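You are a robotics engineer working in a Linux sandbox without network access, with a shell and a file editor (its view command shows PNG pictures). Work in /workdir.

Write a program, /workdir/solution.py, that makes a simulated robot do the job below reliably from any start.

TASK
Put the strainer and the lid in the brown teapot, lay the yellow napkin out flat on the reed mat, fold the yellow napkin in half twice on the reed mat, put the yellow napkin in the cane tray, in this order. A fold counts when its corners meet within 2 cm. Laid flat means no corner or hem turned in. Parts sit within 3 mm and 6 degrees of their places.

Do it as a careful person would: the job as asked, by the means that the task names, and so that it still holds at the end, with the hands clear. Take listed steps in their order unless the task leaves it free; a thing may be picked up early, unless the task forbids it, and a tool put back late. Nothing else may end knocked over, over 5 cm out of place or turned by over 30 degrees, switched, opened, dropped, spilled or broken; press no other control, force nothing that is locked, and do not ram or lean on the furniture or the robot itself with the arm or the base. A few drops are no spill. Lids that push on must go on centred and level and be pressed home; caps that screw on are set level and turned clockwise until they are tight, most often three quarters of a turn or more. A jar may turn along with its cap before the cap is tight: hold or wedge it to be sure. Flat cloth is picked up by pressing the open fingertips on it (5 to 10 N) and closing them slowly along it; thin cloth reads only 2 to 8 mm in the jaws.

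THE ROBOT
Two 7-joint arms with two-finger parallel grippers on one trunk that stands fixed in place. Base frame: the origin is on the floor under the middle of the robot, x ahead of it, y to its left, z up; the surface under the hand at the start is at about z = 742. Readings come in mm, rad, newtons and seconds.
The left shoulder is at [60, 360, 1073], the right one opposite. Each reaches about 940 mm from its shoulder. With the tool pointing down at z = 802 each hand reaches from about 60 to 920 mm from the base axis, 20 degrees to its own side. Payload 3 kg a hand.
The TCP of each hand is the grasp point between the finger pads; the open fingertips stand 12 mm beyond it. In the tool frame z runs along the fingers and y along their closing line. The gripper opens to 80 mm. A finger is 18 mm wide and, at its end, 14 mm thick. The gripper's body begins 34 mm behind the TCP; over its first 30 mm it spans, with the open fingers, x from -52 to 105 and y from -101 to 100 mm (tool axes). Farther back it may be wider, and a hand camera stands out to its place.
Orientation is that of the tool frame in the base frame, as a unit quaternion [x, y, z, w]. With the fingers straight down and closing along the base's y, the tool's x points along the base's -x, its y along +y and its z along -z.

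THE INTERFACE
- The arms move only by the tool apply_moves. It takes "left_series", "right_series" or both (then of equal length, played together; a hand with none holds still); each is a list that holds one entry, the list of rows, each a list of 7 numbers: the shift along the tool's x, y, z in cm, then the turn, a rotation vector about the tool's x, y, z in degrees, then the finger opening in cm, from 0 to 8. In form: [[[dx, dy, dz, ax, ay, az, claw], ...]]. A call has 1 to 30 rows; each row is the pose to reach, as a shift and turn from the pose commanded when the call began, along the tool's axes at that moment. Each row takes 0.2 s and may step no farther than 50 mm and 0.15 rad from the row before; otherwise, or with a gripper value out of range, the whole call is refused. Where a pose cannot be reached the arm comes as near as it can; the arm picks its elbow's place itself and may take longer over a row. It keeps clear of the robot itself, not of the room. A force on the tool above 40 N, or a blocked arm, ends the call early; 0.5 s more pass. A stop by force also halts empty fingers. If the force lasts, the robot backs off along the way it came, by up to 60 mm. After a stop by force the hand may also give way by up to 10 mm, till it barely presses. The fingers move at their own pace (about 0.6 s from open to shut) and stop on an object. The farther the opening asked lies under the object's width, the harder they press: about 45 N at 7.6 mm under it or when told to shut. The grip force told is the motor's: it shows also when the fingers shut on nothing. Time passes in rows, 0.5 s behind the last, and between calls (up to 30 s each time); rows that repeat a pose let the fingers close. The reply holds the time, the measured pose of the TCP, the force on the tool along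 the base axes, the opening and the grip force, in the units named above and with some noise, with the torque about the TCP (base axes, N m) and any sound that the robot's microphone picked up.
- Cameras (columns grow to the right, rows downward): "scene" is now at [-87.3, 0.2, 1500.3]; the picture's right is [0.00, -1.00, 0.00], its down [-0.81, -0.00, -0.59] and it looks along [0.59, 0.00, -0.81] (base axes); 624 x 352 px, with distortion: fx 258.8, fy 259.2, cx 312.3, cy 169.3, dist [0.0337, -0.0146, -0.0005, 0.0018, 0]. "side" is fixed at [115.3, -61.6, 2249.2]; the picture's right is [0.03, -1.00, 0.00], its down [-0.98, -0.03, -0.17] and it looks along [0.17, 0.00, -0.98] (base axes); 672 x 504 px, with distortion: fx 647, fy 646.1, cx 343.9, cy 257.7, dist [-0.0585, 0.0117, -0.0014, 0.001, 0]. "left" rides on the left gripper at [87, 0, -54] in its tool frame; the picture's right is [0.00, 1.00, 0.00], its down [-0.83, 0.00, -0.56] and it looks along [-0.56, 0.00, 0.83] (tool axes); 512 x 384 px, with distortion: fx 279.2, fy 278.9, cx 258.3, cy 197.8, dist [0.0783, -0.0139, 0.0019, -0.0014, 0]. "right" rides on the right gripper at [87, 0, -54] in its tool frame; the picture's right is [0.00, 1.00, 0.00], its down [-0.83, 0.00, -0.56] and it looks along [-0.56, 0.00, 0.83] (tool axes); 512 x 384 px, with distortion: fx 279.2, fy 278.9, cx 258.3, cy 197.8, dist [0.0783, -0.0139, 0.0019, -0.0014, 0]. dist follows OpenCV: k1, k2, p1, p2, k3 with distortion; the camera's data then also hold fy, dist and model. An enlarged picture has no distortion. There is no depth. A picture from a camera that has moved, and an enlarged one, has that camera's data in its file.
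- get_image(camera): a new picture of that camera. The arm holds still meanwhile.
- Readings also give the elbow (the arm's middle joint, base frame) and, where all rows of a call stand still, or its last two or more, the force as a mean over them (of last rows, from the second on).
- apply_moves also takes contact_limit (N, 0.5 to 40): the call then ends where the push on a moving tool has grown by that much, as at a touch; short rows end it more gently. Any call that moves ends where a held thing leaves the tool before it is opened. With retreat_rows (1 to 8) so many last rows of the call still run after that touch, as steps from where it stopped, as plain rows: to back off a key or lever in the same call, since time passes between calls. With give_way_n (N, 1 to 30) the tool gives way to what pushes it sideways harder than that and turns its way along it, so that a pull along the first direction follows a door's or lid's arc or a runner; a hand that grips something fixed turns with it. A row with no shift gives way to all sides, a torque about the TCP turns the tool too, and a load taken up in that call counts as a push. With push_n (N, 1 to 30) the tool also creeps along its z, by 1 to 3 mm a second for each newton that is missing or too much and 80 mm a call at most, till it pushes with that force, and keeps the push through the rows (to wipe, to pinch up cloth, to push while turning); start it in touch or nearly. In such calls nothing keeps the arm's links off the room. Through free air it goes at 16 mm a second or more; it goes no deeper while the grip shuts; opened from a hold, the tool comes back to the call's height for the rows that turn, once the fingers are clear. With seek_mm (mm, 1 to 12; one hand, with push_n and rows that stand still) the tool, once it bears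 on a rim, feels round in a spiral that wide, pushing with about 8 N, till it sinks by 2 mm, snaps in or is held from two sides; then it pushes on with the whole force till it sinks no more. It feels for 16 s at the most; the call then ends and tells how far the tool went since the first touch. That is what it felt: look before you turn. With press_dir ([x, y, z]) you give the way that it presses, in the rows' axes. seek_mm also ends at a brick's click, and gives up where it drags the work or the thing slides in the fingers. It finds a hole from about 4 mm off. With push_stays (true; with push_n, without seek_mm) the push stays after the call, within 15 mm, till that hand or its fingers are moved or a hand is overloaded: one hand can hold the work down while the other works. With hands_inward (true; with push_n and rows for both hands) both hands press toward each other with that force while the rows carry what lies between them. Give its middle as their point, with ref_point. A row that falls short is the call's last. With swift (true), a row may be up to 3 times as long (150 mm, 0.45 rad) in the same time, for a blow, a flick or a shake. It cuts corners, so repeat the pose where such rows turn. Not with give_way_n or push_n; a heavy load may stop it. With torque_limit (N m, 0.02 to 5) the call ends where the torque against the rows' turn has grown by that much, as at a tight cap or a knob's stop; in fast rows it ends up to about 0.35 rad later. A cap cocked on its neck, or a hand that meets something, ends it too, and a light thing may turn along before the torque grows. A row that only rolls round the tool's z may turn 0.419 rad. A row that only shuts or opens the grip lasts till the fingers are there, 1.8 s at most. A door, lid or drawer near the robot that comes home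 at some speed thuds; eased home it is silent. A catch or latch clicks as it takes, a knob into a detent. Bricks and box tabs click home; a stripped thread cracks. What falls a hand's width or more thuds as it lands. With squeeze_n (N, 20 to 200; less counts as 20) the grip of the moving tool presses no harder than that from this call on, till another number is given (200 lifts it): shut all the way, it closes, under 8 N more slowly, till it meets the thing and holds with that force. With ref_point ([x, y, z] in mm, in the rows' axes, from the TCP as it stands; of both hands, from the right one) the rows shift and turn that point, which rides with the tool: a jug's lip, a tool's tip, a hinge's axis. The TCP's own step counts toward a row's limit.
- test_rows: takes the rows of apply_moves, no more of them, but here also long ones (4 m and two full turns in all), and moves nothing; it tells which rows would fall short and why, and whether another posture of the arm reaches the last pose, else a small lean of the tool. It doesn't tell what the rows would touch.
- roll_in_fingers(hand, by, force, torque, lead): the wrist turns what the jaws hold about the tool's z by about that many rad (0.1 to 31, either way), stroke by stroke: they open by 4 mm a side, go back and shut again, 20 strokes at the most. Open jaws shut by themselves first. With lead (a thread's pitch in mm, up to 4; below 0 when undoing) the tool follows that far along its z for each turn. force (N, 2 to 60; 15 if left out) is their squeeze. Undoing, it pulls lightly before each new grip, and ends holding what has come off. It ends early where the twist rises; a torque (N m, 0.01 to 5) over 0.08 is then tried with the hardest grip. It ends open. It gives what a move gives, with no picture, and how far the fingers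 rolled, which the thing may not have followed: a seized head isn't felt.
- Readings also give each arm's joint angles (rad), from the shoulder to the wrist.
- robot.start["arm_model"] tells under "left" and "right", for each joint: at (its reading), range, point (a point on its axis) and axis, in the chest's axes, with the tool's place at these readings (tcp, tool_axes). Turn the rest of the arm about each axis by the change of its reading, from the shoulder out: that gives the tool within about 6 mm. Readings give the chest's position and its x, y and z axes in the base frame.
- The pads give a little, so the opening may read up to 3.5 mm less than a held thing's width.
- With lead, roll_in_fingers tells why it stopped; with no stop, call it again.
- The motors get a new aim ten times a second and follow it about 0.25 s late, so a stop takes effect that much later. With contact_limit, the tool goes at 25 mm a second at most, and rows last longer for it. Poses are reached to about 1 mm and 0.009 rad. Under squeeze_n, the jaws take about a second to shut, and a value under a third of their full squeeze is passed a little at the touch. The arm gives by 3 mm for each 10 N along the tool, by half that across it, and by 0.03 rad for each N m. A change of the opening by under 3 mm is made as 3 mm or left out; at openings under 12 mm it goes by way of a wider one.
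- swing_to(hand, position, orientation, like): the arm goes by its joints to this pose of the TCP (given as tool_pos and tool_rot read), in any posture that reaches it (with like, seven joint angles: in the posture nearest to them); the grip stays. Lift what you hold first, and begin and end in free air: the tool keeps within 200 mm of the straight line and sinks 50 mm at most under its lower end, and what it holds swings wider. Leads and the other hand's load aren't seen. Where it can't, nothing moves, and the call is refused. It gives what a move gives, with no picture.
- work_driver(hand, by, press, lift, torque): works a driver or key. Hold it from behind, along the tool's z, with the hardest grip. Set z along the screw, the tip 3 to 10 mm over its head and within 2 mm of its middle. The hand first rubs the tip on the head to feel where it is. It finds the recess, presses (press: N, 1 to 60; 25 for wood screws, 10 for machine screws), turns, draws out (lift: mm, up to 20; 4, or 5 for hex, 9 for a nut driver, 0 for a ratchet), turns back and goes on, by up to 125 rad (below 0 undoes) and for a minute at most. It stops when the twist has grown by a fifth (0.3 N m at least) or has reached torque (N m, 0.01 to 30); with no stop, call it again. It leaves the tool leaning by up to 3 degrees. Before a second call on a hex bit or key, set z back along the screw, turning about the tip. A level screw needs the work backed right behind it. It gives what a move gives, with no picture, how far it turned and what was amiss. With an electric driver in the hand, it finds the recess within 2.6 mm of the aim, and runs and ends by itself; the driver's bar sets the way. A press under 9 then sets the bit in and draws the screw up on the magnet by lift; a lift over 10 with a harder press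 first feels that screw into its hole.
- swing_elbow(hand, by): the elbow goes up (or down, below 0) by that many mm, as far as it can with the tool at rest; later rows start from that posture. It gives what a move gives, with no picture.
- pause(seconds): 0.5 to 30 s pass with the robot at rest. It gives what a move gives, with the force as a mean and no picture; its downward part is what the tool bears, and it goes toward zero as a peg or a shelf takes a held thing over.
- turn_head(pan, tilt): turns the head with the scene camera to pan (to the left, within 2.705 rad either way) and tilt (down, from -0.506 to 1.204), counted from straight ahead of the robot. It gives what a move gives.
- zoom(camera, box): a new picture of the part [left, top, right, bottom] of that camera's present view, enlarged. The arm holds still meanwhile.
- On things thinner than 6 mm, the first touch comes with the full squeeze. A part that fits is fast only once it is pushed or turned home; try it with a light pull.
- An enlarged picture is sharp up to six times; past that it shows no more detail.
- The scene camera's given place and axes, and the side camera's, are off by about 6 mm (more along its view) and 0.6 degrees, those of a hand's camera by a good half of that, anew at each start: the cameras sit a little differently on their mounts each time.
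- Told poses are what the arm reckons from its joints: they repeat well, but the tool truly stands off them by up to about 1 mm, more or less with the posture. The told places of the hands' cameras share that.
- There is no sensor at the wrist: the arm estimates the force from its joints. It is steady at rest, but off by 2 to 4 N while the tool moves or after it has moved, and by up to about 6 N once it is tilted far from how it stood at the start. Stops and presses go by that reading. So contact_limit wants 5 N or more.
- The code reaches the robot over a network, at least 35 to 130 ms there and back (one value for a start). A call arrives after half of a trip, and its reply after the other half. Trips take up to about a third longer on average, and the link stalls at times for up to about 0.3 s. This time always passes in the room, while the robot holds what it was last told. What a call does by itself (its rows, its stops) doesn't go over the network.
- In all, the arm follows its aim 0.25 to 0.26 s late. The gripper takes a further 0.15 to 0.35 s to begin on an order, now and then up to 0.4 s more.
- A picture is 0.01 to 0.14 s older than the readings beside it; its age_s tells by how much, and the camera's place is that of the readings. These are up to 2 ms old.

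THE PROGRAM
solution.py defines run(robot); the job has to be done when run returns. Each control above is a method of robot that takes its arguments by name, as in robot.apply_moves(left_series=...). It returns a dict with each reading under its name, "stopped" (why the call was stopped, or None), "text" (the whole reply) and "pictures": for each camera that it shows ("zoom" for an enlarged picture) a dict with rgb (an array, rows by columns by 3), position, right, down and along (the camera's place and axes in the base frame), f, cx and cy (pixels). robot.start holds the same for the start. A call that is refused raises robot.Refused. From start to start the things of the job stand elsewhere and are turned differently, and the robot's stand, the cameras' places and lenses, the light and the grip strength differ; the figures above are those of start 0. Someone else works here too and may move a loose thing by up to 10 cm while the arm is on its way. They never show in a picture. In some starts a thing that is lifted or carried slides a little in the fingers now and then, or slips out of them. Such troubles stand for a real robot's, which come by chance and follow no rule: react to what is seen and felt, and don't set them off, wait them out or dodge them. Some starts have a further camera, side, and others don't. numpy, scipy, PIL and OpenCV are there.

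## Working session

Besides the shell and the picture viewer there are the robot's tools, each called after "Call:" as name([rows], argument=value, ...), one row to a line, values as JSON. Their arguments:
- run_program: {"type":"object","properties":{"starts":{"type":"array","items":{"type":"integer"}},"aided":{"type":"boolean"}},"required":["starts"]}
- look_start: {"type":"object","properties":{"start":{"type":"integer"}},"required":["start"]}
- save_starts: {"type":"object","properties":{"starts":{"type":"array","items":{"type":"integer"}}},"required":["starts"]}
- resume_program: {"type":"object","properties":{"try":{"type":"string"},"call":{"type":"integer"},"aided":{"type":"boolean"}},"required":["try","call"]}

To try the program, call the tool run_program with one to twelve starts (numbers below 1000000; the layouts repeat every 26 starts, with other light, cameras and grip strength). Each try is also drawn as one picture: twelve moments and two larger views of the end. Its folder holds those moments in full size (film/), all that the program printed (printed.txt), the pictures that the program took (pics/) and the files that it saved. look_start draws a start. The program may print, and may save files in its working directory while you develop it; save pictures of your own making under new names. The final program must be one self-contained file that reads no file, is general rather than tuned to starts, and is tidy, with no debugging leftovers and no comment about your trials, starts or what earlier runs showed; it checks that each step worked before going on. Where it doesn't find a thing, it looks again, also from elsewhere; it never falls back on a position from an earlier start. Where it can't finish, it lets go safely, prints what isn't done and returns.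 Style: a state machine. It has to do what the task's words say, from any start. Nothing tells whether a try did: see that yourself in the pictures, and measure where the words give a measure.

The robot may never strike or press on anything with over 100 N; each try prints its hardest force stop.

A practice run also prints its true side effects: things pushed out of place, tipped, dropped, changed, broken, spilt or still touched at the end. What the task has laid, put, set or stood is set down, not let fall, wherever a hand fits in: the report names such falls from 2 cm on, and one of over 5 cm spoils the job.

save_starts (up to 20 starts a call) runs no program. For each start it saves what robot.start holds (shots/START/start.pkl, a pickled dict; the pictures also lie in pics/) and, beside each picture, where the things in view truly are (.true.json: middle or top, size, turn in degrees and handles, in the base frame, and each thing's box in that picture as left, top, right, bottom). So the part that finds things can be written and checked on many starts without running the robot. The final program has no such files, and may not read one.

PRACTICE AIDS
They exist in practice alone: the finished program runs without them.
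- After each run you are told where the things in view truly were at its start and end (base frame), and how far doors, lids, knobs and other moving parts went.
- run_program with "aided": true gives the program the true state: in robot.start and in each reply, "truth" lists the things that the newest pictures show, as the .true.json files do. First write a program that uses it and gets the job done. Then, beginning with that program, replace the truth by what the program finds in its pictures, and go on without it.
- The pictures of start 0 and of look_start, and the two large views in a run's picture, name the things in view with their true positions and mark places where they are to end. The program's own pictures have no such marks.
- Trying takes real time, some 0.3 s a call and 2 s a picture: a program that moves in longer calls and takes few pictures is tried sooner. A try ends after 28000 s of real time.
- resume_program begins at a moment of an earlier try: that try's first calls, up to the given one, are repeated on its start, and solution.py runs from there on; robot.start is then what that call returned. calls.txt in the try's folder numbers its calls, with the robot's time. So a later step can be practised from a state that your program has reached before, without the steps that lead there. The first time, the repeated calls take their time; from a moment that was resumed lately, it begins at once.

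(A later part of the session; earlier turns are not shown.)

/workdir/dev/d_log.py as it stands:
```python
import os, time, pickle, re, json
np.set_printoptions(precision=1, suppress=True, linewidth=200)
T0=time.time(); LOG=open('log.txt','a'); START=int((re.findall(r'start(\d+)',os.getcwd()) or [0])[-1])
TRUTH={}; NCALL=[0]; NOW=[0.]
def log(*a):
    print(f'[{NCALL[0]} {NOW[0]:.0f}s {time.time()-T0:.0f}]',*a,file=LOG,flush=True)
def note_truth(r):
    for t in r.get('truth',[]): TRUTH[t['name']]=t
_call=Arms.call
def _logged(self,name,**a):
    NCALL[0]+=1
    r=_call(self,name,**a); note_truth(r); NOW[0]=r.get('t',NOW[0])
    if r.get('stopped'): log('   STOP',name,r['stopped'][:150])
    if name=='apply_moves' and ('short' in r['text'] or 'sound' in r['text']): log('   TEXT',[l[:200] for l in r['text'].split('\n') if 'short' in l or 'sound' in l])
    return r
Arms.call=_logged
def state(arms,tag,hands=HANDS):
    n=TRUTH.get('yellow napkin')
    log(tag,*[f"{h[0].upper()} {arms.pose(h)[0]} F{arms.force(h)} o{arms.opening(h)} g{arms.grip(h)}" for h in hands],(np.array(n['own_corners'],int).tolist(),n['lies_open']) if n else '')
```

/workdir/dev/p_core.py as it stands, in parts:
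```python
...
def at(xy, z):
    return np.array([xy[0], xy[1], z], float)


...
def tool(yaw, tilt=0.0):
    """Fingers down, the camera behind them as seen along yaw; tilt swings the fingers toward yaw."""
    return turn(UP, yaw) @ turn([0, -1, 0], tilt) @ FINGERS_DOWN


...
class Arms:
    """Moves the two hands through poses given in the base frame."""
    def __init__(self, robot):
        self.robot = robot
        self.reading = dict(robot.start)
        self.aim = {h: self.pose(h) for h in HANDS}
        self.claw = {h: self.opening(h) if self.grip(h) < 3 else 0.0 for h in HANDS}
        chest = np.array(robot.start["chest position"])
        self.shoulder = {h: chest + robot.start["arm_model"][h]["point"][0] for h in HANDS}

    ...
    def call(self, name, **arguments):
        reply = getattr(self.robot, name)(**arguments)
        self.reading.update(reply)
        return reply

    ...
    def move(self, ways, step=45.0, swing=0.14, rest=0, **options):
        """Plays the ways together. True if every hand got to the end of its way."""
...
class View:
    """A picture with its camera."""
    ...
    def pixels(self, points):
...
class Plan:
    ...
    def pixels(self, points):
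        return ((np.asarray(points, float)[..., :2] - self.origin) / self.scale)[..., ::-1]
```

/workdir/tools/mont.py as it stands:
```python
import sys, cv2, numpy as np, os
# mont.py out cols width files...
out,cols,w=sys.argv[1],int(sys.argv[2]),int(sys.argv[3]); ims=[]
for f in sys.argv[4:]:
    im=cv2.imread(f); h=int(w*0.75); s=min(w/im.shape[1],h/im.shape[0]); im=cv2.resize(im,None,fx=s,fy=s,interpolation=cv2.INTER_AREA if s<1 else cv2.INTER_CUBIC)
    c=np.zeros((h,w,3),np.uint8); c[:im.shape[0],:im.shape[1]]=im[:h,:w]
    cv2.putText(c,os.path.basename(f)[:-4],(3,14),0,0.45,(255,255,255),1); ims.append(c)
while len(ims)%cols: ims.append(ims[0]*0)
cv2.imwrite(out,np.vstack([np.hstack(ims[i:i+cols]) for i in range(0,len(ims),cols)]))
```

View /tmp/m.png

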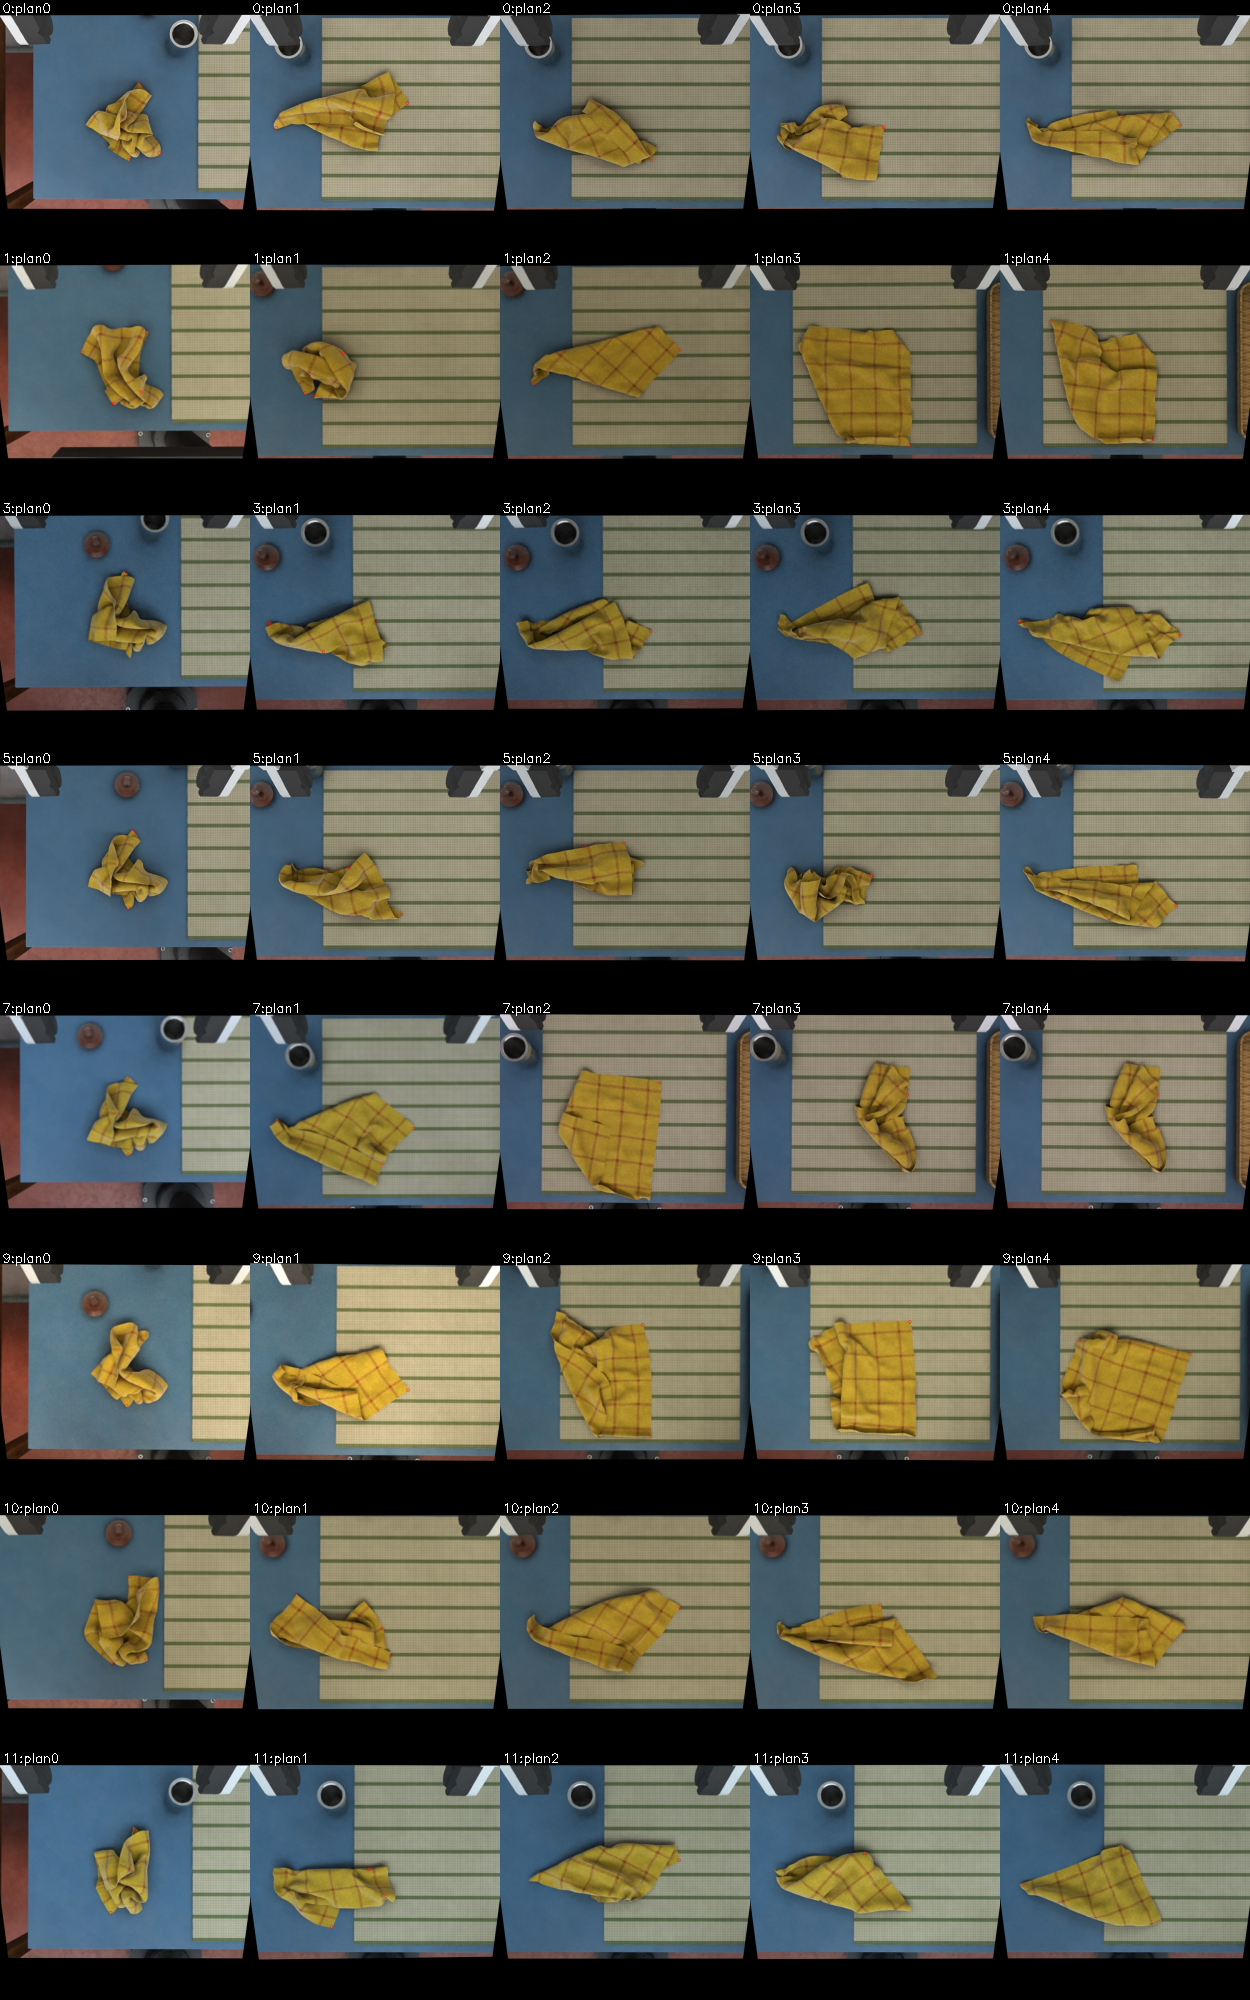

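```bash
cd /workdir; sed -n '/look 2/,$p' runs/006_start7/log.txt | cut -c1-250 | head -16; echo; sed -n '/look 2/,$p' runs/006_start9/log.txt | cut -c1-250 | head -14; python3 - <<'E'
import cv2,numpy as np
f=['runs/006_start7/plan2.png','runs/006_start9/plan3.png','runs/006_start1/plan3.png']
cv2.imwrite('/tmp/m.png',np.hstack([cv2.resize(cv2.imread(x)[100:480,90:450],None,fx=1.5,fy=1.5,interpolation=cv2.INTER_CUBIC) for x in f]))
E
```

```text
[24 42s 145] look 2 area 56327.5 ([[334, -57, 750], [616, -83, 743], [581, 36, 743], [507, 34, 744]], 0.64)
[24 42s 145]   corner [617. -85.] [616. -83. 743.] 137 140 94
[24 42s 145] two [array([487.9, -62.7]), array([603.9, -70.1])] 176.32176127800662 116.28898745090439
[25 48s 152] pre True L [487.8 -63.1 760.7] F[-0.4 -1.7  0.2] o40.0 g0.2 R [604.  -70.6 760.7] F[2.7 1.2 0.1] o40.0 g0.0 ([[334, -57, 750], [616, -83, 743], [581, 36, 743], [507, 34, 744]], 0.64)
[26 49s 155] down L [487.7 -62.9 757.1] F[0.6 0.2 2.1] o40.0 g0.1 R [604.1 -70.2 756.8] F[ 0.9 -1.3  1.5] o40.0 g0.0 ([[334, -57, 750], [616, -83, 743], [581, 36, 743], [507, 34, 744]], 0.64)
[27 50s 159] shut L [487.9 -63.1 757.3] F[ 1.  -0.3  3. ] o1.6 g40.0 R [604.2 -69.8 756.9] F[ 1.5 -0.6  1.5] o1.6 g39.8 ([[340, -68, 750], [613, -70, 743], [582, 27, 743], [511, 22, 744]], 0.61)
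[28 51s 162] lifted L [488.1 -62.9 795.7] F[ 0.8 -0.3 -0.5] o1.6 g40.3 R [604.5 -70.7 795.4] F[ 2.1  0.1 -0.7] o1.6 g39.9 ([[349, -76, 750], [613, -71, 781], [582, 25, 743], [511, 17, 744]], 0.59)
[29 53s 168]    TEXT ['left hand out of reach, approached as far as the arm can: row 4 (row 4: the arm would meet the other arm; short by 26.0 mm and 0.0 rad)']
[29 53s 168] hang False L [488.1 -62.5 916. ] F[-0.1 -0.2  0. ] o1.6 g39.8 R [604.  -70.6 941.6] F[ 1.1  0.1 -2.6] o1.6 g40.5 ([[530, -98, 798], [612, -71, 928], [610, -40, 749], [520, -37, 815]], 0.28)
[31 55s 177]    TEXT ['left hand out of reach, approached as far as the arm can: row 3 (row 3: the arm would meet the other arm; short by 7.0 mm and 0.07 rad)']
[31 55s 177] laid False L [491.8 -35.4 901.8] F[-0.2 -1.7 -1.7] o1.6 g39.6 R [576.8 -67.2 917.6] F[ 2.1  2.2 -0.3] o1.6 g40.0 ([[527, -44, 783], [584, -70, 903], [610, -40, 750], [501, 9, 749]], 0.25)
[35 61s 189] look 3 area 22422.0 ([[533, -68, 755], [599, -75, 745], [610, -41, 743], [505, 0, 744]], 0.27)
[35 61s 189]   corner [587. -78.] [599. -75. 745.] 65 44 164
[35 61s 189] one [641.8 -13.8] 29.276415121297077
[36 64s 192]    TEXT ['left hand out of reach, approached as far as the arm can: row 8 (row 8: the arm would meet the other arm; short by 17.0 mm and 0.052 rad)']
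[36 64s 192] pre False L [571.8 148.5 889.2] F[ 0.6 -0.8 -0.9] o47.4 g0.1 ([[533, -68, 755], [599, -75, 745], [610, -41, 743], [505, 0, 744]], 0.27)

[24 43s 159] look 2 area 51110.0 ([[363, -72, 743], [635, -52, 743], [660, 154, 755], [455, 22, 745]], 0.62)
[24 43s 159]   corner [367. -71.] [363. -72. 743.] 158 122 90
[24 43s 159]   corner [635. -53.] [635. -52. 743.] 77 97 93
[24 43s 159] two [array([515., -57.]), array([381., -57.])] 0.0 134.0
[25 48s 164] pre True L [514.2 -57.3 760.2] F[-1.5  0.2  0.2] o40.1 g0.0 R [380.7 -57.8 758.9] F[-1.5  0.2 -0.4] o39.4 g0.2 ([[358, -72, 743], [635, -52, 743], [660, 154, 755], [455, 22, 745]], 0.62)
[26 49s 168] push L [514.  -57.4 757.2] F[0.4 1.2 7.3] o40.1 g0.1 R [381.9 -57.6 757. ] F[-3.4  0.1  5.2] o39.4 g0.0 ([[356, -71, 743], [635, -52, 743], [660, 154, 755], [455, 22, 745]], 0.62)
[27 50s 173] shut L [513.5 -57.2 757.2] F[-0.5 -0.7  6.1] o2.0 g25.2 R [382.4 -57.5 757.1] F[-1.5 -0.3  4.8] o2.0 g25.7 ([[351, -67, 747], [631, -56, 743], [656, 157, 755], [457, 14, 744]], 0.59)
[28 52s 177] lifted L [513.5 -57.  794.4] F[-1.1 -2.3 -1.1] o2.0 g24.8 R [381.4 -58.1 795.2] F[-2.6  1.6 -1.5] o2.0 g25.2 ([[349, -66, 784], [614, -65, 743], [655, 158, 755], [459, 9, 744]], 0.57)
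[29 56s 194] hang True L [ 676.    55.4 1089.2] F[-1.   0.8 -0.9] o2.0 g25.1 R [ 673.3  -75.9 1090.4] F[-0.5  0.4 -1.4] o2.0 g25.2 ([[682, -106, 1075], [684, 40, 999], [621, 129, 804], [648, -95, 809]], 0.12)
[31 60s 210] laid True L [375.   56.7 759.6] F[-1.9 -0.6  0.6] o2.0 g25.1 R [374.7 -77.7 759.5] F[ 0.3  1.  -0.3] o2.0 g25.5 ([[379, -110, 745], [446, 99, 757], [589, 155, 741], [641, -95, 743]], 0.66)
[35 66s 223] look 3 area 55616.0 ([[363, -105, 758], [457, 98, 758], [589, 155, 741], [641, -95, 743]], 0.67)
[35 66s 223]   corner [642. -94.] [641. -95. 743.] 158 157 94
[35 66s 223] two [array([625.2,  53.7]), array([627.7, -80.3])] 91.0877638403841 134.02847844613325
[36 70s 228] pre True L [624.3  54.2 757.8] F[-1.4 -1.3 -0.3] o39.8 g0.1 R [627.1 -80.3 759.2] F[-0.2  0.4  0. ] o40.1 g0.1 ([[363, -105, 758], [458, 97, 758], [588, 155, 741], [641, -96, 743]], 0.67)
```

View /tmp/m.png

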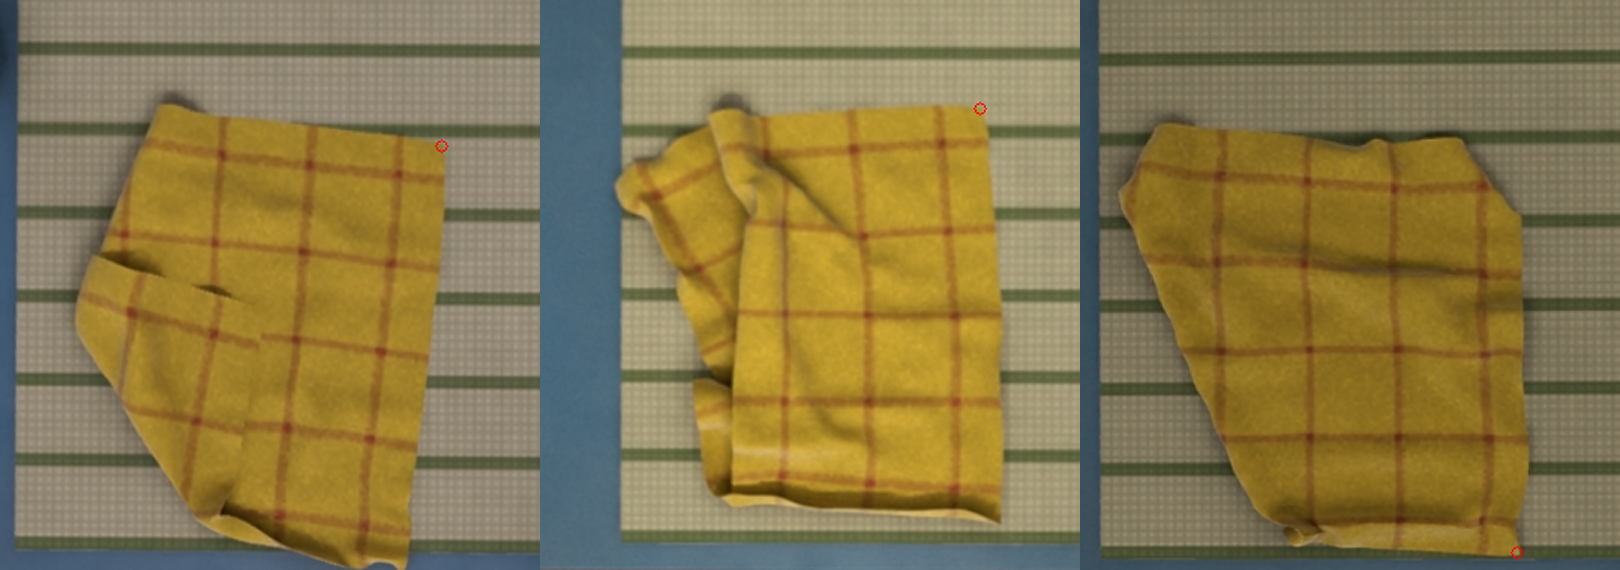

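```bash
cd /workdir/dev; sed -i 's/self.claw = {h: self.opening(h) if/self.claw = {h: min(self.opening(h), 80.0) if/' p_core.py; cat > e4.py <<'E'
MAT=742.
def snap(arms,tag,P):
    v=View(arms.call('get_image',camera='left')['pictures']['left']); u=v.pixels(P); r=55*v.focal[0]/((P-v.position)@v.axes[2])
    box=np.array([u[0]-r*4/3,u[1]-r,u[0]+r*4/3,u[1]+r]); box=np.clip(box,0,[512,384,512,384])
    z=arms.call('zoom',camera='left',box=[int(x) for x in box])['pictures']['zoom']['rgb']
    cv2.imwrite(f'snap{NCALL[0]:03d}_{tag}.png',z[:,:,::-1]); state(arms,tag,['right'])
def run(robot):
    note_truth(robot.start); arms=Arms(robot)
    arms.move({'right':[(at([450,-450],1000),tool(45),40)],'left':[(at([380,150],900),tool(-90,25),80),(at([372,30],800),tool(-90,25),80)]})
    snap(arms,'stand',at([372,-80],750)); arms.call('pause',seconds=2); snap(arms,'stand2',at([372,-80],750))
    q=np.array([628.,-81.]); P=at(q,755)
    # pinch on the far hem at its corner, closing along x; the left camera looks along the hem
    arms.move({'left':[(at([380,100],900),),(at([635,90],900),),(at([635,70],800),tool(-90,25))],'right':[(at([500,-300],900),),(at(q,830),tool(90)),(at(q,758),)]})
    snap(arms,'pre',P)
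    arms.move({'right':[(at(q,753),)]},step=3); snap(arms,'down',P)
    arms.move({'right':[(None,None,20)]}); snap(arms,'half',P)
    arms.move({'right':[(None,None,0)]}); snap(arms,'shut',P)
    arms.move({'right':[(at(q,785),)]}); snap(arms,'up',P)
    arms.move({'right':[(at(q,759),)]}); snap(arms,'back',P)
    arms.move({'right':[(None,None,40)]}); snap(arms,'open',P)
    arms.move({'right':[(at(q,820),)]}); snap(arms,'clear',P)
    arms.move({'right':[(at(q+[-15,0],757),None,40),(at(q+[55,0],757),),(at(q+[55,0],820),)]},step=20); snap(arms,'swept',P)
    arms.call('pause',seconds=2); snap(arms,'later',P)
E
cat p_core.py d_log.py e4.py > ../solution.py; sed -n 33,36p ../runs/006_start9/calls.txt
```

```text
33 65.5 s apply_moves
34 65.6 s get_image
35 65.7 s zoom
36 69.5 s apply_moves
```

Call:
resume_program(try="runs/006_start9", call=35, aided=true)

```text
start 9: the program ran to its end; ended at 100 s after 36 calls; force stops 0; side effects: none; picture: runs/007_start9/film.png
truly, at the start (base frame, mm): teapot strainer middle [791.0, 246.0, 768.0], turned -126.0 degrees; brown teapot lid middle [676.0, 387.0, 756.0], turned 84.0 degrees; yellow napkin middle [511.0, 308.0, 761.0], its own corners [[429.0, 308.0, 741.0], [483.0, 249.0, 741.0], [607.0, 260.0, 757.0], [477.0, 340.0, 777.0]], 23% lying open; reed mat top [565.0, -70.0, 742.0], turned 0.0 degrees; tea tray top [547.0, -420.0, 745.0], turned -90.0 degrees
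truly, at the end (base frame, mm): teapot strainer middle [791.0, 246.0, 768.0], turned -126.0 degrees; brown teapot lid middle [676.0, 387.0, 756.0], turned 84.0 degrees; yellow napkin middle [504.0, 14.0, 748.0], its own corners [[377.0, -115.0, 757.0], [457.0, 98.0, 758.0], [588.0, 157.0, 741.0], [654.0, -96.0, 743.0]], 69% lying open; reed mat top [565.0, -70.0, 742.0], turned 0.0 degrees; tea tray top [547.0, -420.0, 745.0], turned -90.0 degrees; brown teapot middle [670.0, -420.0, 785.0], turned -90.0 degrees; cane tray middle [547.0, -420.0, 751.0], turned -90.0 degrees
```

```bash
cd /workdir; d=$(ls -d runs/007*); cut -c1-190 $d/log.txt; python3 tools/mont.py /tmp/m.png 4 400 $d/snap*.png
```

```text
[3 69s 224] stand R [ 450.4 -449.8  999. ] F[-0.4  0.9  1.6] o40.1 g0.1 ([[363, -105, 758], [457, 98, 758], [589, 155, 741], [641, -95, 743]], 0.67)
[6 72s 228] stand2 R [ 450.8 -450.5  998.7] F[ 0.1  0.  -0.5] o40.1 g0.0 ([[363, -105, 758], [457, 98, 758], [589, 155, 741], [641, -95, 743]], 0.67)
[9 76s 237] pre R [628.7 -80.2 758.2] F[0.2 0.  1.7] o40.1 g0.1 ([[363, -105, 758], [457, 98, 758], [589, 155, 741], [641, -95, 743]], 0.67)
[12 77s 243] down R [629.  -79.7 755.6] F[-0.5 -1.1  4.9] o40.1 g0.1 ([[363, -105, 758], [457, 98, 758], [589, 155, 741], [642, -95, 743]], 0.67)
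[15 83s 263] half R [629.2 -79.3 755.5] F[-1.4 -0.7  5.7] o20.4 g0.5 ([[371, -110, 758], [458, 97, 758], [588, 156, 741], [638, -94, 743]], 0.67)
[18 89s 286] shut R [629.2 -79.2 755.5] F[ 0.1 -1.2  5.3] o2.7 g3.9 ([[378, -115, 758], [457, 98, 758], [588, 157, 741], [630, -94, 743]], 0.67)
[21 90s 292] up R [628.4 -80.2 785. ] F[-0.4 -0.4 -0.5] o2.4 g3.7 ([[377, -115, 757], [457, 98, 758], [588, 157, 741], [629, -95, 773]], 0.67)
[24 91s 298] back R [628.5 -80.  759.3] F[-1.6 -0.9 -0.4] o2.4 g3.3 ([[377, -115, 757], [457, 98, 758], [588, 157, 741], [629, -95, 747]], 0.67)
[27 93s 303] open R [628.5 -80.  759.4] F[-1.7 -0.8 -0.4] o40.5 g0.0 ([[377, -115, 757], [457, 98, 758], [588, 157, 741], [644, -97, 744]], 0.68)
[30 94s 307] clear R [628.  -80.1 819.3] F[-0.1 -0.4  1. ] o40.5 g0.1 ([[377, -115, 757], [457, 98, 758], [588, 157, 741], [644, -97, 744]], 0.68)
[33 97s 316] swept R [683.3 -79.9 820.5] F[-0.9 -1.8 -0.7] o40.5 g0.1 ([[377, -115, 757], [457, 98, 758], [588, 157, 741], [654, -96, 743]], 0.69)
[36 100s 321] later R [683.6 -79.9 820.6] F[-1.  -1.8 -0.8] o40.5 g0.1 ([[377, -115, 757], [457, 98, 758], [588, 157, 741], [654, -96, 743]], 0.69)
```

View /tmp/m.png

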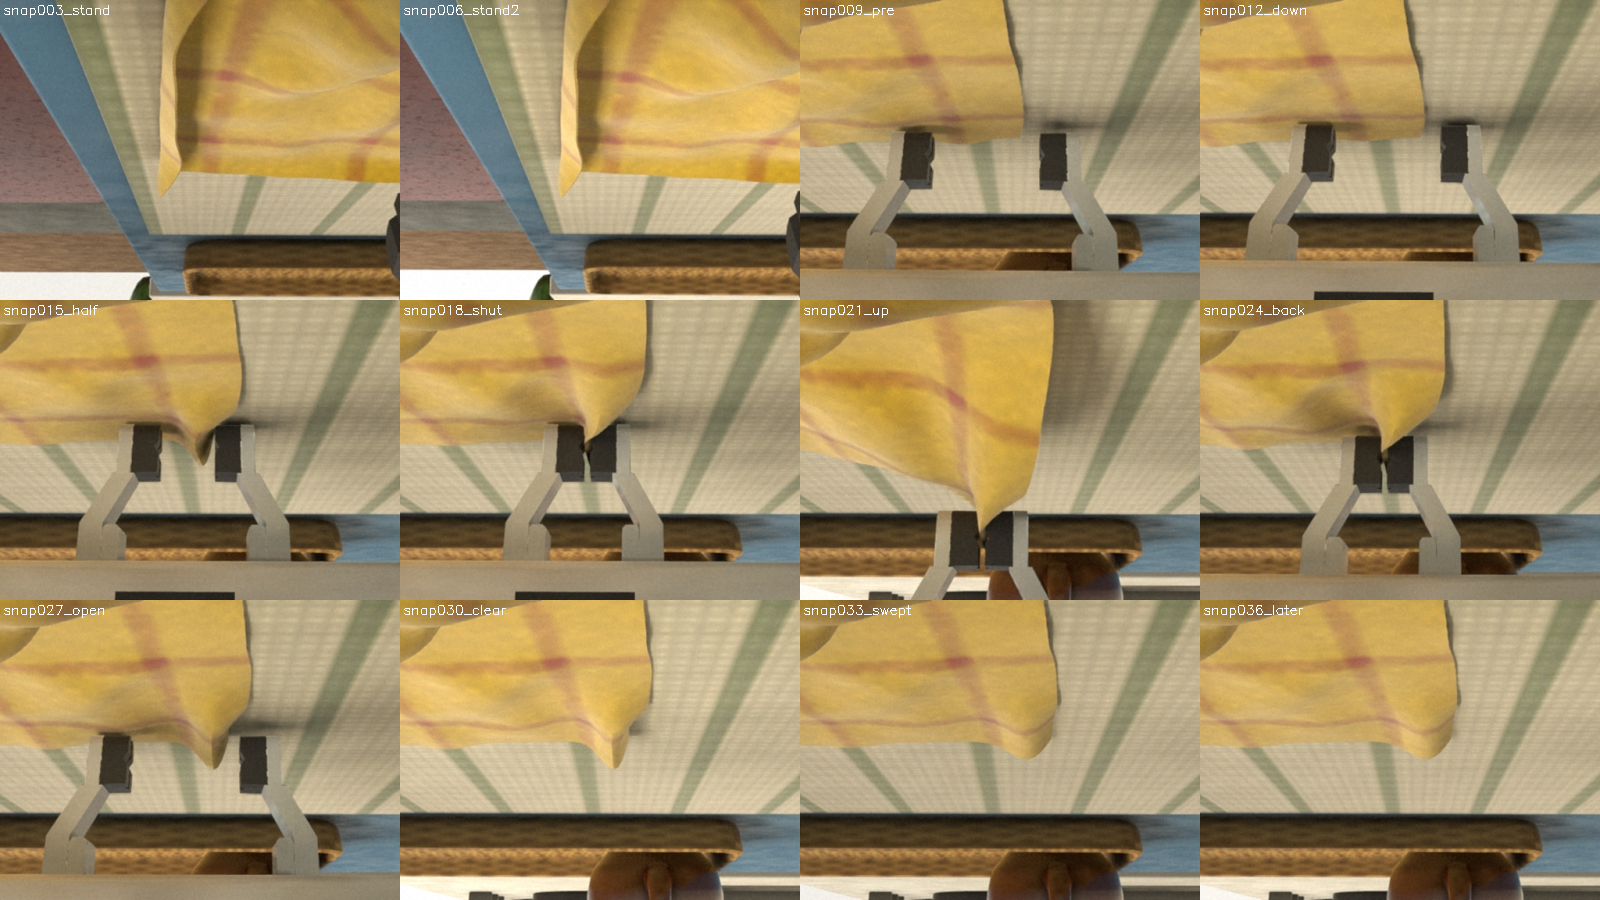

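```bash
cd /workdir; python3 - <<'E'
import glob,re
for d in sorted(glob.glob('runs/006*')):
    try: L=open(d+'/log.txt').read().split('\n')
    except: continue
    T={int(l.split()[0]):float(l.split()[1]) for l in open(d+'/calls.txt')}
    out=[]
    for i,l in enumerate(L):
        if ' shut ' in l:
            n=int(l[1:].split()[0]); f=re.findall(r'F\[([^\]]*)\] o([\d.]+) g([\d.]+)',l)
            nxt=[x for x in L[i:] if ' hang ' in x or ' look ' in x][0]; g=re.findall(r'o([\d.]+) g([\d.]+)',nxt)
            out.append(f"{T[n]-T[n-1]:.1f}s "+'/'.join(f"F{a.split()[-1]} o{b} g{c}" for a,b,c in f)+' ->'+'/'.join(b for a,b in g))
    print(d[9:],L[0][-1],' | '.join(out))
E
grep -h STOP runs/006*/log.txt | cut -c1-130; grep -B2 -A1 STOP runs/006_start11/log.txt | cut -c1-150
```

```text
start0 0 1.5s F0.4 o2.1 g45.2 ->45.5 | 5.6s F5.5 o2.3 g21.2 ->21.1 | 1.5s F5.5 o2.1 g32.5 ->32.4 | 5.6s F5.9 o2.1 g19.7 ->20.4
start1 1 1.9s F13.1 o8.4 g32.2 ->34.8 | 1.5s F6.2 o2.4 g35.5 ->35.0 | 1.4s F4.3 o2.2 g35.3/F4.5 o1.7 g34.8 ->34.8/35.3 | 1.4s F3.6 o7.0 g34.4/F10.5 o6.0 g34.6 ->34.7/34.9
start10 1 5.5s F5.1 o1.8 g9.0 ->8.3 | 5.5s F4.2 o2.2 g7.7 ->7.9 | 1.9s F3.7 o2.4 g24.8 ->25.4 | 2.7s F4.5 o1.6 g24.7 ->25.4
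start11 2 2.4s F8. o3.2 g20.3 ->19.8 | 5.5s F7.2 o2.2 g5.1 ->5.3 | 5.6s F6.6 o2.5 g5.8 ->5.5 | 1.2s F10. o2.2 g19.8 ->20.0
start3 0 5.6s F6.9 o3.1 g17.4 ->17.4 | 1.4s F7.1 o3.7 g38.7 ->38.6 | 2.0s F5.8 o2.4 g39.1 ->39.0 | 5.6s F5.9 o2.4 g11.7 ->12.0
start5 2 2.0s F6.7 o2.7 g30.5 ->30.1 | 5.7s F7.8 o4.7 g9.2 ->7.5 | 5.7s F7.2 o2.7 g6.6 ->6.7 | 5.6s F6.4 o2.3 g12.9 ->13.4
start7 1 2.0s F4.1 o3.2 g39.8 ->40.1 | 1.3s F4.9 o1.9 g39.8/F5.5 o2.2 g39.9 ->40.1/39.9 | 1.4s F3. o1.6 g40.0/F1.5 o1.6 g39.8 ->39.8/40.5 | 1.6s F-0.5 o0.0 g31.3 ->
[6 9s 24]    STOP apply_moves stopped in row 1 (left hand): the force on the tool passed its limit at 40 N (the readings are from 
[7 10s 26]    STOP apply_moves stopped in row 1 (left hand): the force on the tool passed its limit at 40 N (the readings are from
[14 25s 88]    STOP apply_moves stopped in row 10 (left hand): the force on the tool passed its limit at 40 N (the readings are fr
[13 22s 83]   corner [435. 154.] [435. 153. 741.] 46 51 90
[13 22s 83] one [454.7 163.8] 26.370170579418982
[14 25s 88]    STOP apply_moves stopped in row 10 (left hand): the force on the tool passed its limit at 40 N (the readings are from after the stop); 
[14 25s 88] pre False L [453.6 163.7 753.7] F[-2.8 -0.8  3.3] o48.1 g0.0 ([[565, 76, 743], [511, 32, 744], [561, 278, 755], [435, 153, 741]], 0.33)Traceback (most recent call last):
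  File "<stdin>", line 5, in <module>
FileNotFoundError: [Errno 2] No such file or directory: 'runs/006_start8/calls.txt'
```

```bash
cd /workdir; cat > tools/common.py <<'E'
import sys, glob, pickle, numpy as np, cv2, re
def load(*parts):
    ns={}; exec(compile(''.join(open(f'/workdir/dev/{p}.py').read() for p in parts),'parts','exec'),ns); return ns
def mkview(ns,d):
    v=ns['View'].__new__(ns['View']); v.__dict__.update(d); return v
def sheet(ims,cols,out='/tmp/m.png',w=None):
    if w: ims=[cv2.resize(i,(w,int(w*i.shape[0]/i.shape[1])),interpolation=cv2.INTER_AREA) for i in ims]
    H=max(i.shape[0] for i in ims); W=max(i.shape[1] for i in ims); o=[]
    for i in ims:
        if i.ndim==2: i=np.dstack([i]*3)
        c=np.zeros((H,W,3),np.uint8); c[:i.shape[0],:i.shape[1]]=i; o.append(c)
    while len(o)%cols: o.append(o[0]*0)
    cv2.imwrite(out,np.vstack([np.hstack(o[k:k+cols]) for k in range(0,len(o),cols)]))
np.set_printoptions(precision=2, suppress=True, linewidth=200)
E
cat > /tmp/a.py <<'E'
import sys; sys.path.insert(0,'/workdir/tools')
from common import *
ns=load('p_core')
for s in range(40):
    d=pickle.load(open(f'/workdir/shots/{s}/start.pkl','rb'))
    import json
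    th={t['name']:t for f in glob.glob(f'/workdir/shots/{s}/pics/*.true.json') for t in json.load(open(f))['things']}
    mat=np.array(th['reed mat']['top']); nap=np.array(th['yellow napkin']['centre'])
    if s%3 and s!=19: continue
    for cam in ('scene','right'):
        v=ns['View'](d['pictures'][cam])
        def col(c,h,z):
            p=ns['Plan'](v,c,np.array(h),z,3.); f=p.rgb[p.seen].astype(float)+4
            if len(f)<20: return 'none'
            return np.array([np.median(np.log(f[:,0]/f[:,1])),np.median(np.log(f[:,1]/f[:,2])),np.median(f[:,1])])
        print(s,cam,'mat',col(mat+[100,0,0],[100,150],742),'tab',col(mat+[290,0,0],[30,100],740),*(('nap',col(nap,[40,40],760),'tray',col(mat+[-70,-350,0],[80,70],745)) if cam=='scene' else ()))
E
python3 /tmp/a.py
```

```text
0 scene mat [  0.04   0.17 141.  ] tab [-0.31 -0.2  89.  ] nap [ 0.21  0.78 97.  ] tray [  0.27   0.5  101.  ]
0 right mat [  0.06   0.19 152.  ] tab [-0.3 -0.2 95. ]
3 scene mat [  0.03   0.17 154.  ] tab [-0.33 -0.2  93.  ] nap [  0.18   0.74 121.  ] tray [  0.25   0.53 116.  ]
3 right mat [  0.05   0.2  134.  ] tab [-0.32 -0.18 80.  ]
6 scene mat [ -0.03   0.15 151.  ] tab [-0.39 -0.23 92.  ] nap [  0.14   0.73 117.  ] tray [  0.2    0.48 112.  ]
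6 right mat [  0.03   0.14 153.  ] tab [-0.34 -0.23 94.  ]
9 scene mat [  0.01   0.2  175.  ] tab [ -0.35  -0.16 108.  ] nap [  0.16   0.8  131.  ] tray [  0.22   0.56 132.  ]
9 right mat [  0.05   0.24 148.  ] tab [-0.31 -0.14 90.  ]
12 scene mat [  0.07   0.2  144.  ] tab [-0.28 -0.17 89.  ] nap [  0.24   0.82 106.  ] tray [  0.31   0.54 105.  ]
12 right mat [  0.1   0.2 139. ] tab [-0.26 -0.19 86.  ]
15 scene mat [  0.05   0.16 153.  ] tab [  0.03  -0.01 183.  ] nap [  0.21   0.76 123.  ] tray [  0.28   0.51 117.  ]
15 right mat [  0.     0.14 142.  ] tab [-0.36 -0.23 87.  ]
18 scene mat [  0.09   0.24 134.  ] tab [-0.26 -0.14 79.  ] nap [ 0.26  0.77 89.  ] tray [  0.32   0.58 101.  ]
18 right mat [  0.1    0.24 129.  ] tab [-0.26 -0.13 75.  ]
19 scene mat [ -0.08   0.1  149.  ] tab [-0.46 -0.28 94.  ] nap [  0.09   0.7  107.  ] tray [  0.13   0.43 111.  ]
19 right mat [ -0.01   0.14 152.  ] tab [-0.38 -0.24 97.  ]
21 scene mat [  0.04   0.14 156.  ] tab [-0.33 -0.23 96.  ] nap [  0.2   0.7 113. ] tray [  0.26   0.49 107.  ]
21 right mat [  0.05   0.16 150.  ] tab [-0.33 -0.23 90.  ]
24 scene mat [  0.1    0.28 149.  ] tab [-0.25 -0.09 92.  ] nap [  0.27   0.85 115.  ] tray [  0.33   0.63 112.  ]
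24 right mat [  0.06   0.24 137.  ] tab [-0.31 -0.15 86.  ]
27 scene mat [  0.04   0.17 159.  ] tab [-0.32 -0.21 98.  ] nap [  0.21   0.74 114.  ] tray [  0.26   0.49 117.  ]
27 right mat [  0.04   0.17 140.  ] tab [-0.33 -0.21 88.  ]
30 scene mat [  0.02   0.15 151.  ] tab [-0.36 -0.23 93.  ] nap [  0.18   0.7  104.  ] tray [  0.24   0.5  104.  ]
30 right mat [  0.     0.13 131.  ] tab [-0.4  -0.26 79.  ]
33 scene mat [ -0.02   0.13 145.  ] tab [-0.39 -0.25 89.  ] nap [  0.15   0.75 109.  ] tray [  0.2    0.46 107.  ]
33 right mat [  0.01   0.13 118.  ] tab [-0.37 -0.25 71.  ]
36 scene mat [ -0.02   0.12 139.  ] tab [-0.39 -0.27 82.  ] nap [ 0.17  0.71 96.  ] tray [ 0.21  0.45 97.  ]
36 right mat [  0.01   0.14 171.  ] tab [ -0.37  -0.24 104.  ]
39 scene mat [  0.02   0.17 131.  ] tab [-0.34 -0.21 82.  ] nap [ 0.18  0.75 99.  ] tray [ 0.25  0.51 99.  ]
39 right mat [  0.05   0.17 158.  ] tab [ -0.29  -0.18 101.  ]
```

```bash
cd /workdir; cat > /tmp/a.py <<'E'
import sys; sys.path.insert(0,'/workdir/tools')
from common import *
ns=load('p_core'); out=[]
for s,k in [(7,2),(9,3),(1,2),(3,4),(10,2),(0,0)]:
    d=pickle.load(open(sorted(glob.glob(f'/workdir/runs/006_start{s}/look*.pkl'))[k],'rb'))
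    v=mkview(ns,d['view']); p=ns['Plan'](v,np.array(d['truth']['centre']),np.array([180,215]),743)
    f=np.log(p.rgb.astype(np.float32)+4); a=f[...,0]-f[...,1]; b=f[...,1]-f[...,2]
    pm=ns['Plan'](v,np.array(d['mat']['top']),np.array([200,200]),742,4.); g=np.log(pm.rgb[pm.seen].astype(np.float32)+4); ga,gb=g[:,0]-g[:,1],g[:,1]-g[:,2]
    ok=(gb<0.4)&(abs(ga-.03)<.2); a0,b0=np.median(ga[ok]),np.median(gb[ok])
    a-=a0;b-=b0; m=(b>0.5)&p.seen
    print(s,k,a0,b0,np.percentile(a[m],[5,25,50,75,95]),np.percentile(b[m],[5,25,50,75,95]),v.focal)
    out.append(np.vstack([np.clip((b+2*a+0.3)*150,0,255).astype(np.uint8),np.clip((a-0.05)*700,0,255).astype(np.uint8)]))
sheet(out,6,w=300)
E
python3 /tmp/a.py
```

```text
7 2 0.0675931 0.14732504 [0.14 0.14 0.15 0.19 0.28] [0.7  0.83 0.9  0.92 0.96] [347.4 347.4]
9 3 0.057523727 0.23841095 [0.13 0.14 0.15 0.2  0.28] [0.65 0.82 0.9  0.93 0.99] [346.2 346.2]
1 2 0.07350254 0.25489235 [0.14 0.16 0.16 0.19 0.28] [0.67 0.84 0.91 0.95 0.99] [349.5 349.5]
3 4 0.006968498 0.15762901 [0.14 0.15 0.17 0.2  0.29] [0.61 0.78 0.85 0.9  0.96] [346.2 346.2]
10 2 0.06713915 0.25534678 [0.14 0.15 0.17 0.2  0.29] [0.6  0.78 0.86 0.92 0.98] [349.5 349.5]
0 0 0.04154873 0.16322756 [0.12 0.15 0.18 0.21 0.3 ] [0.53 0.66 0.8  0.91 1.02] [348.4 348.4]
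```

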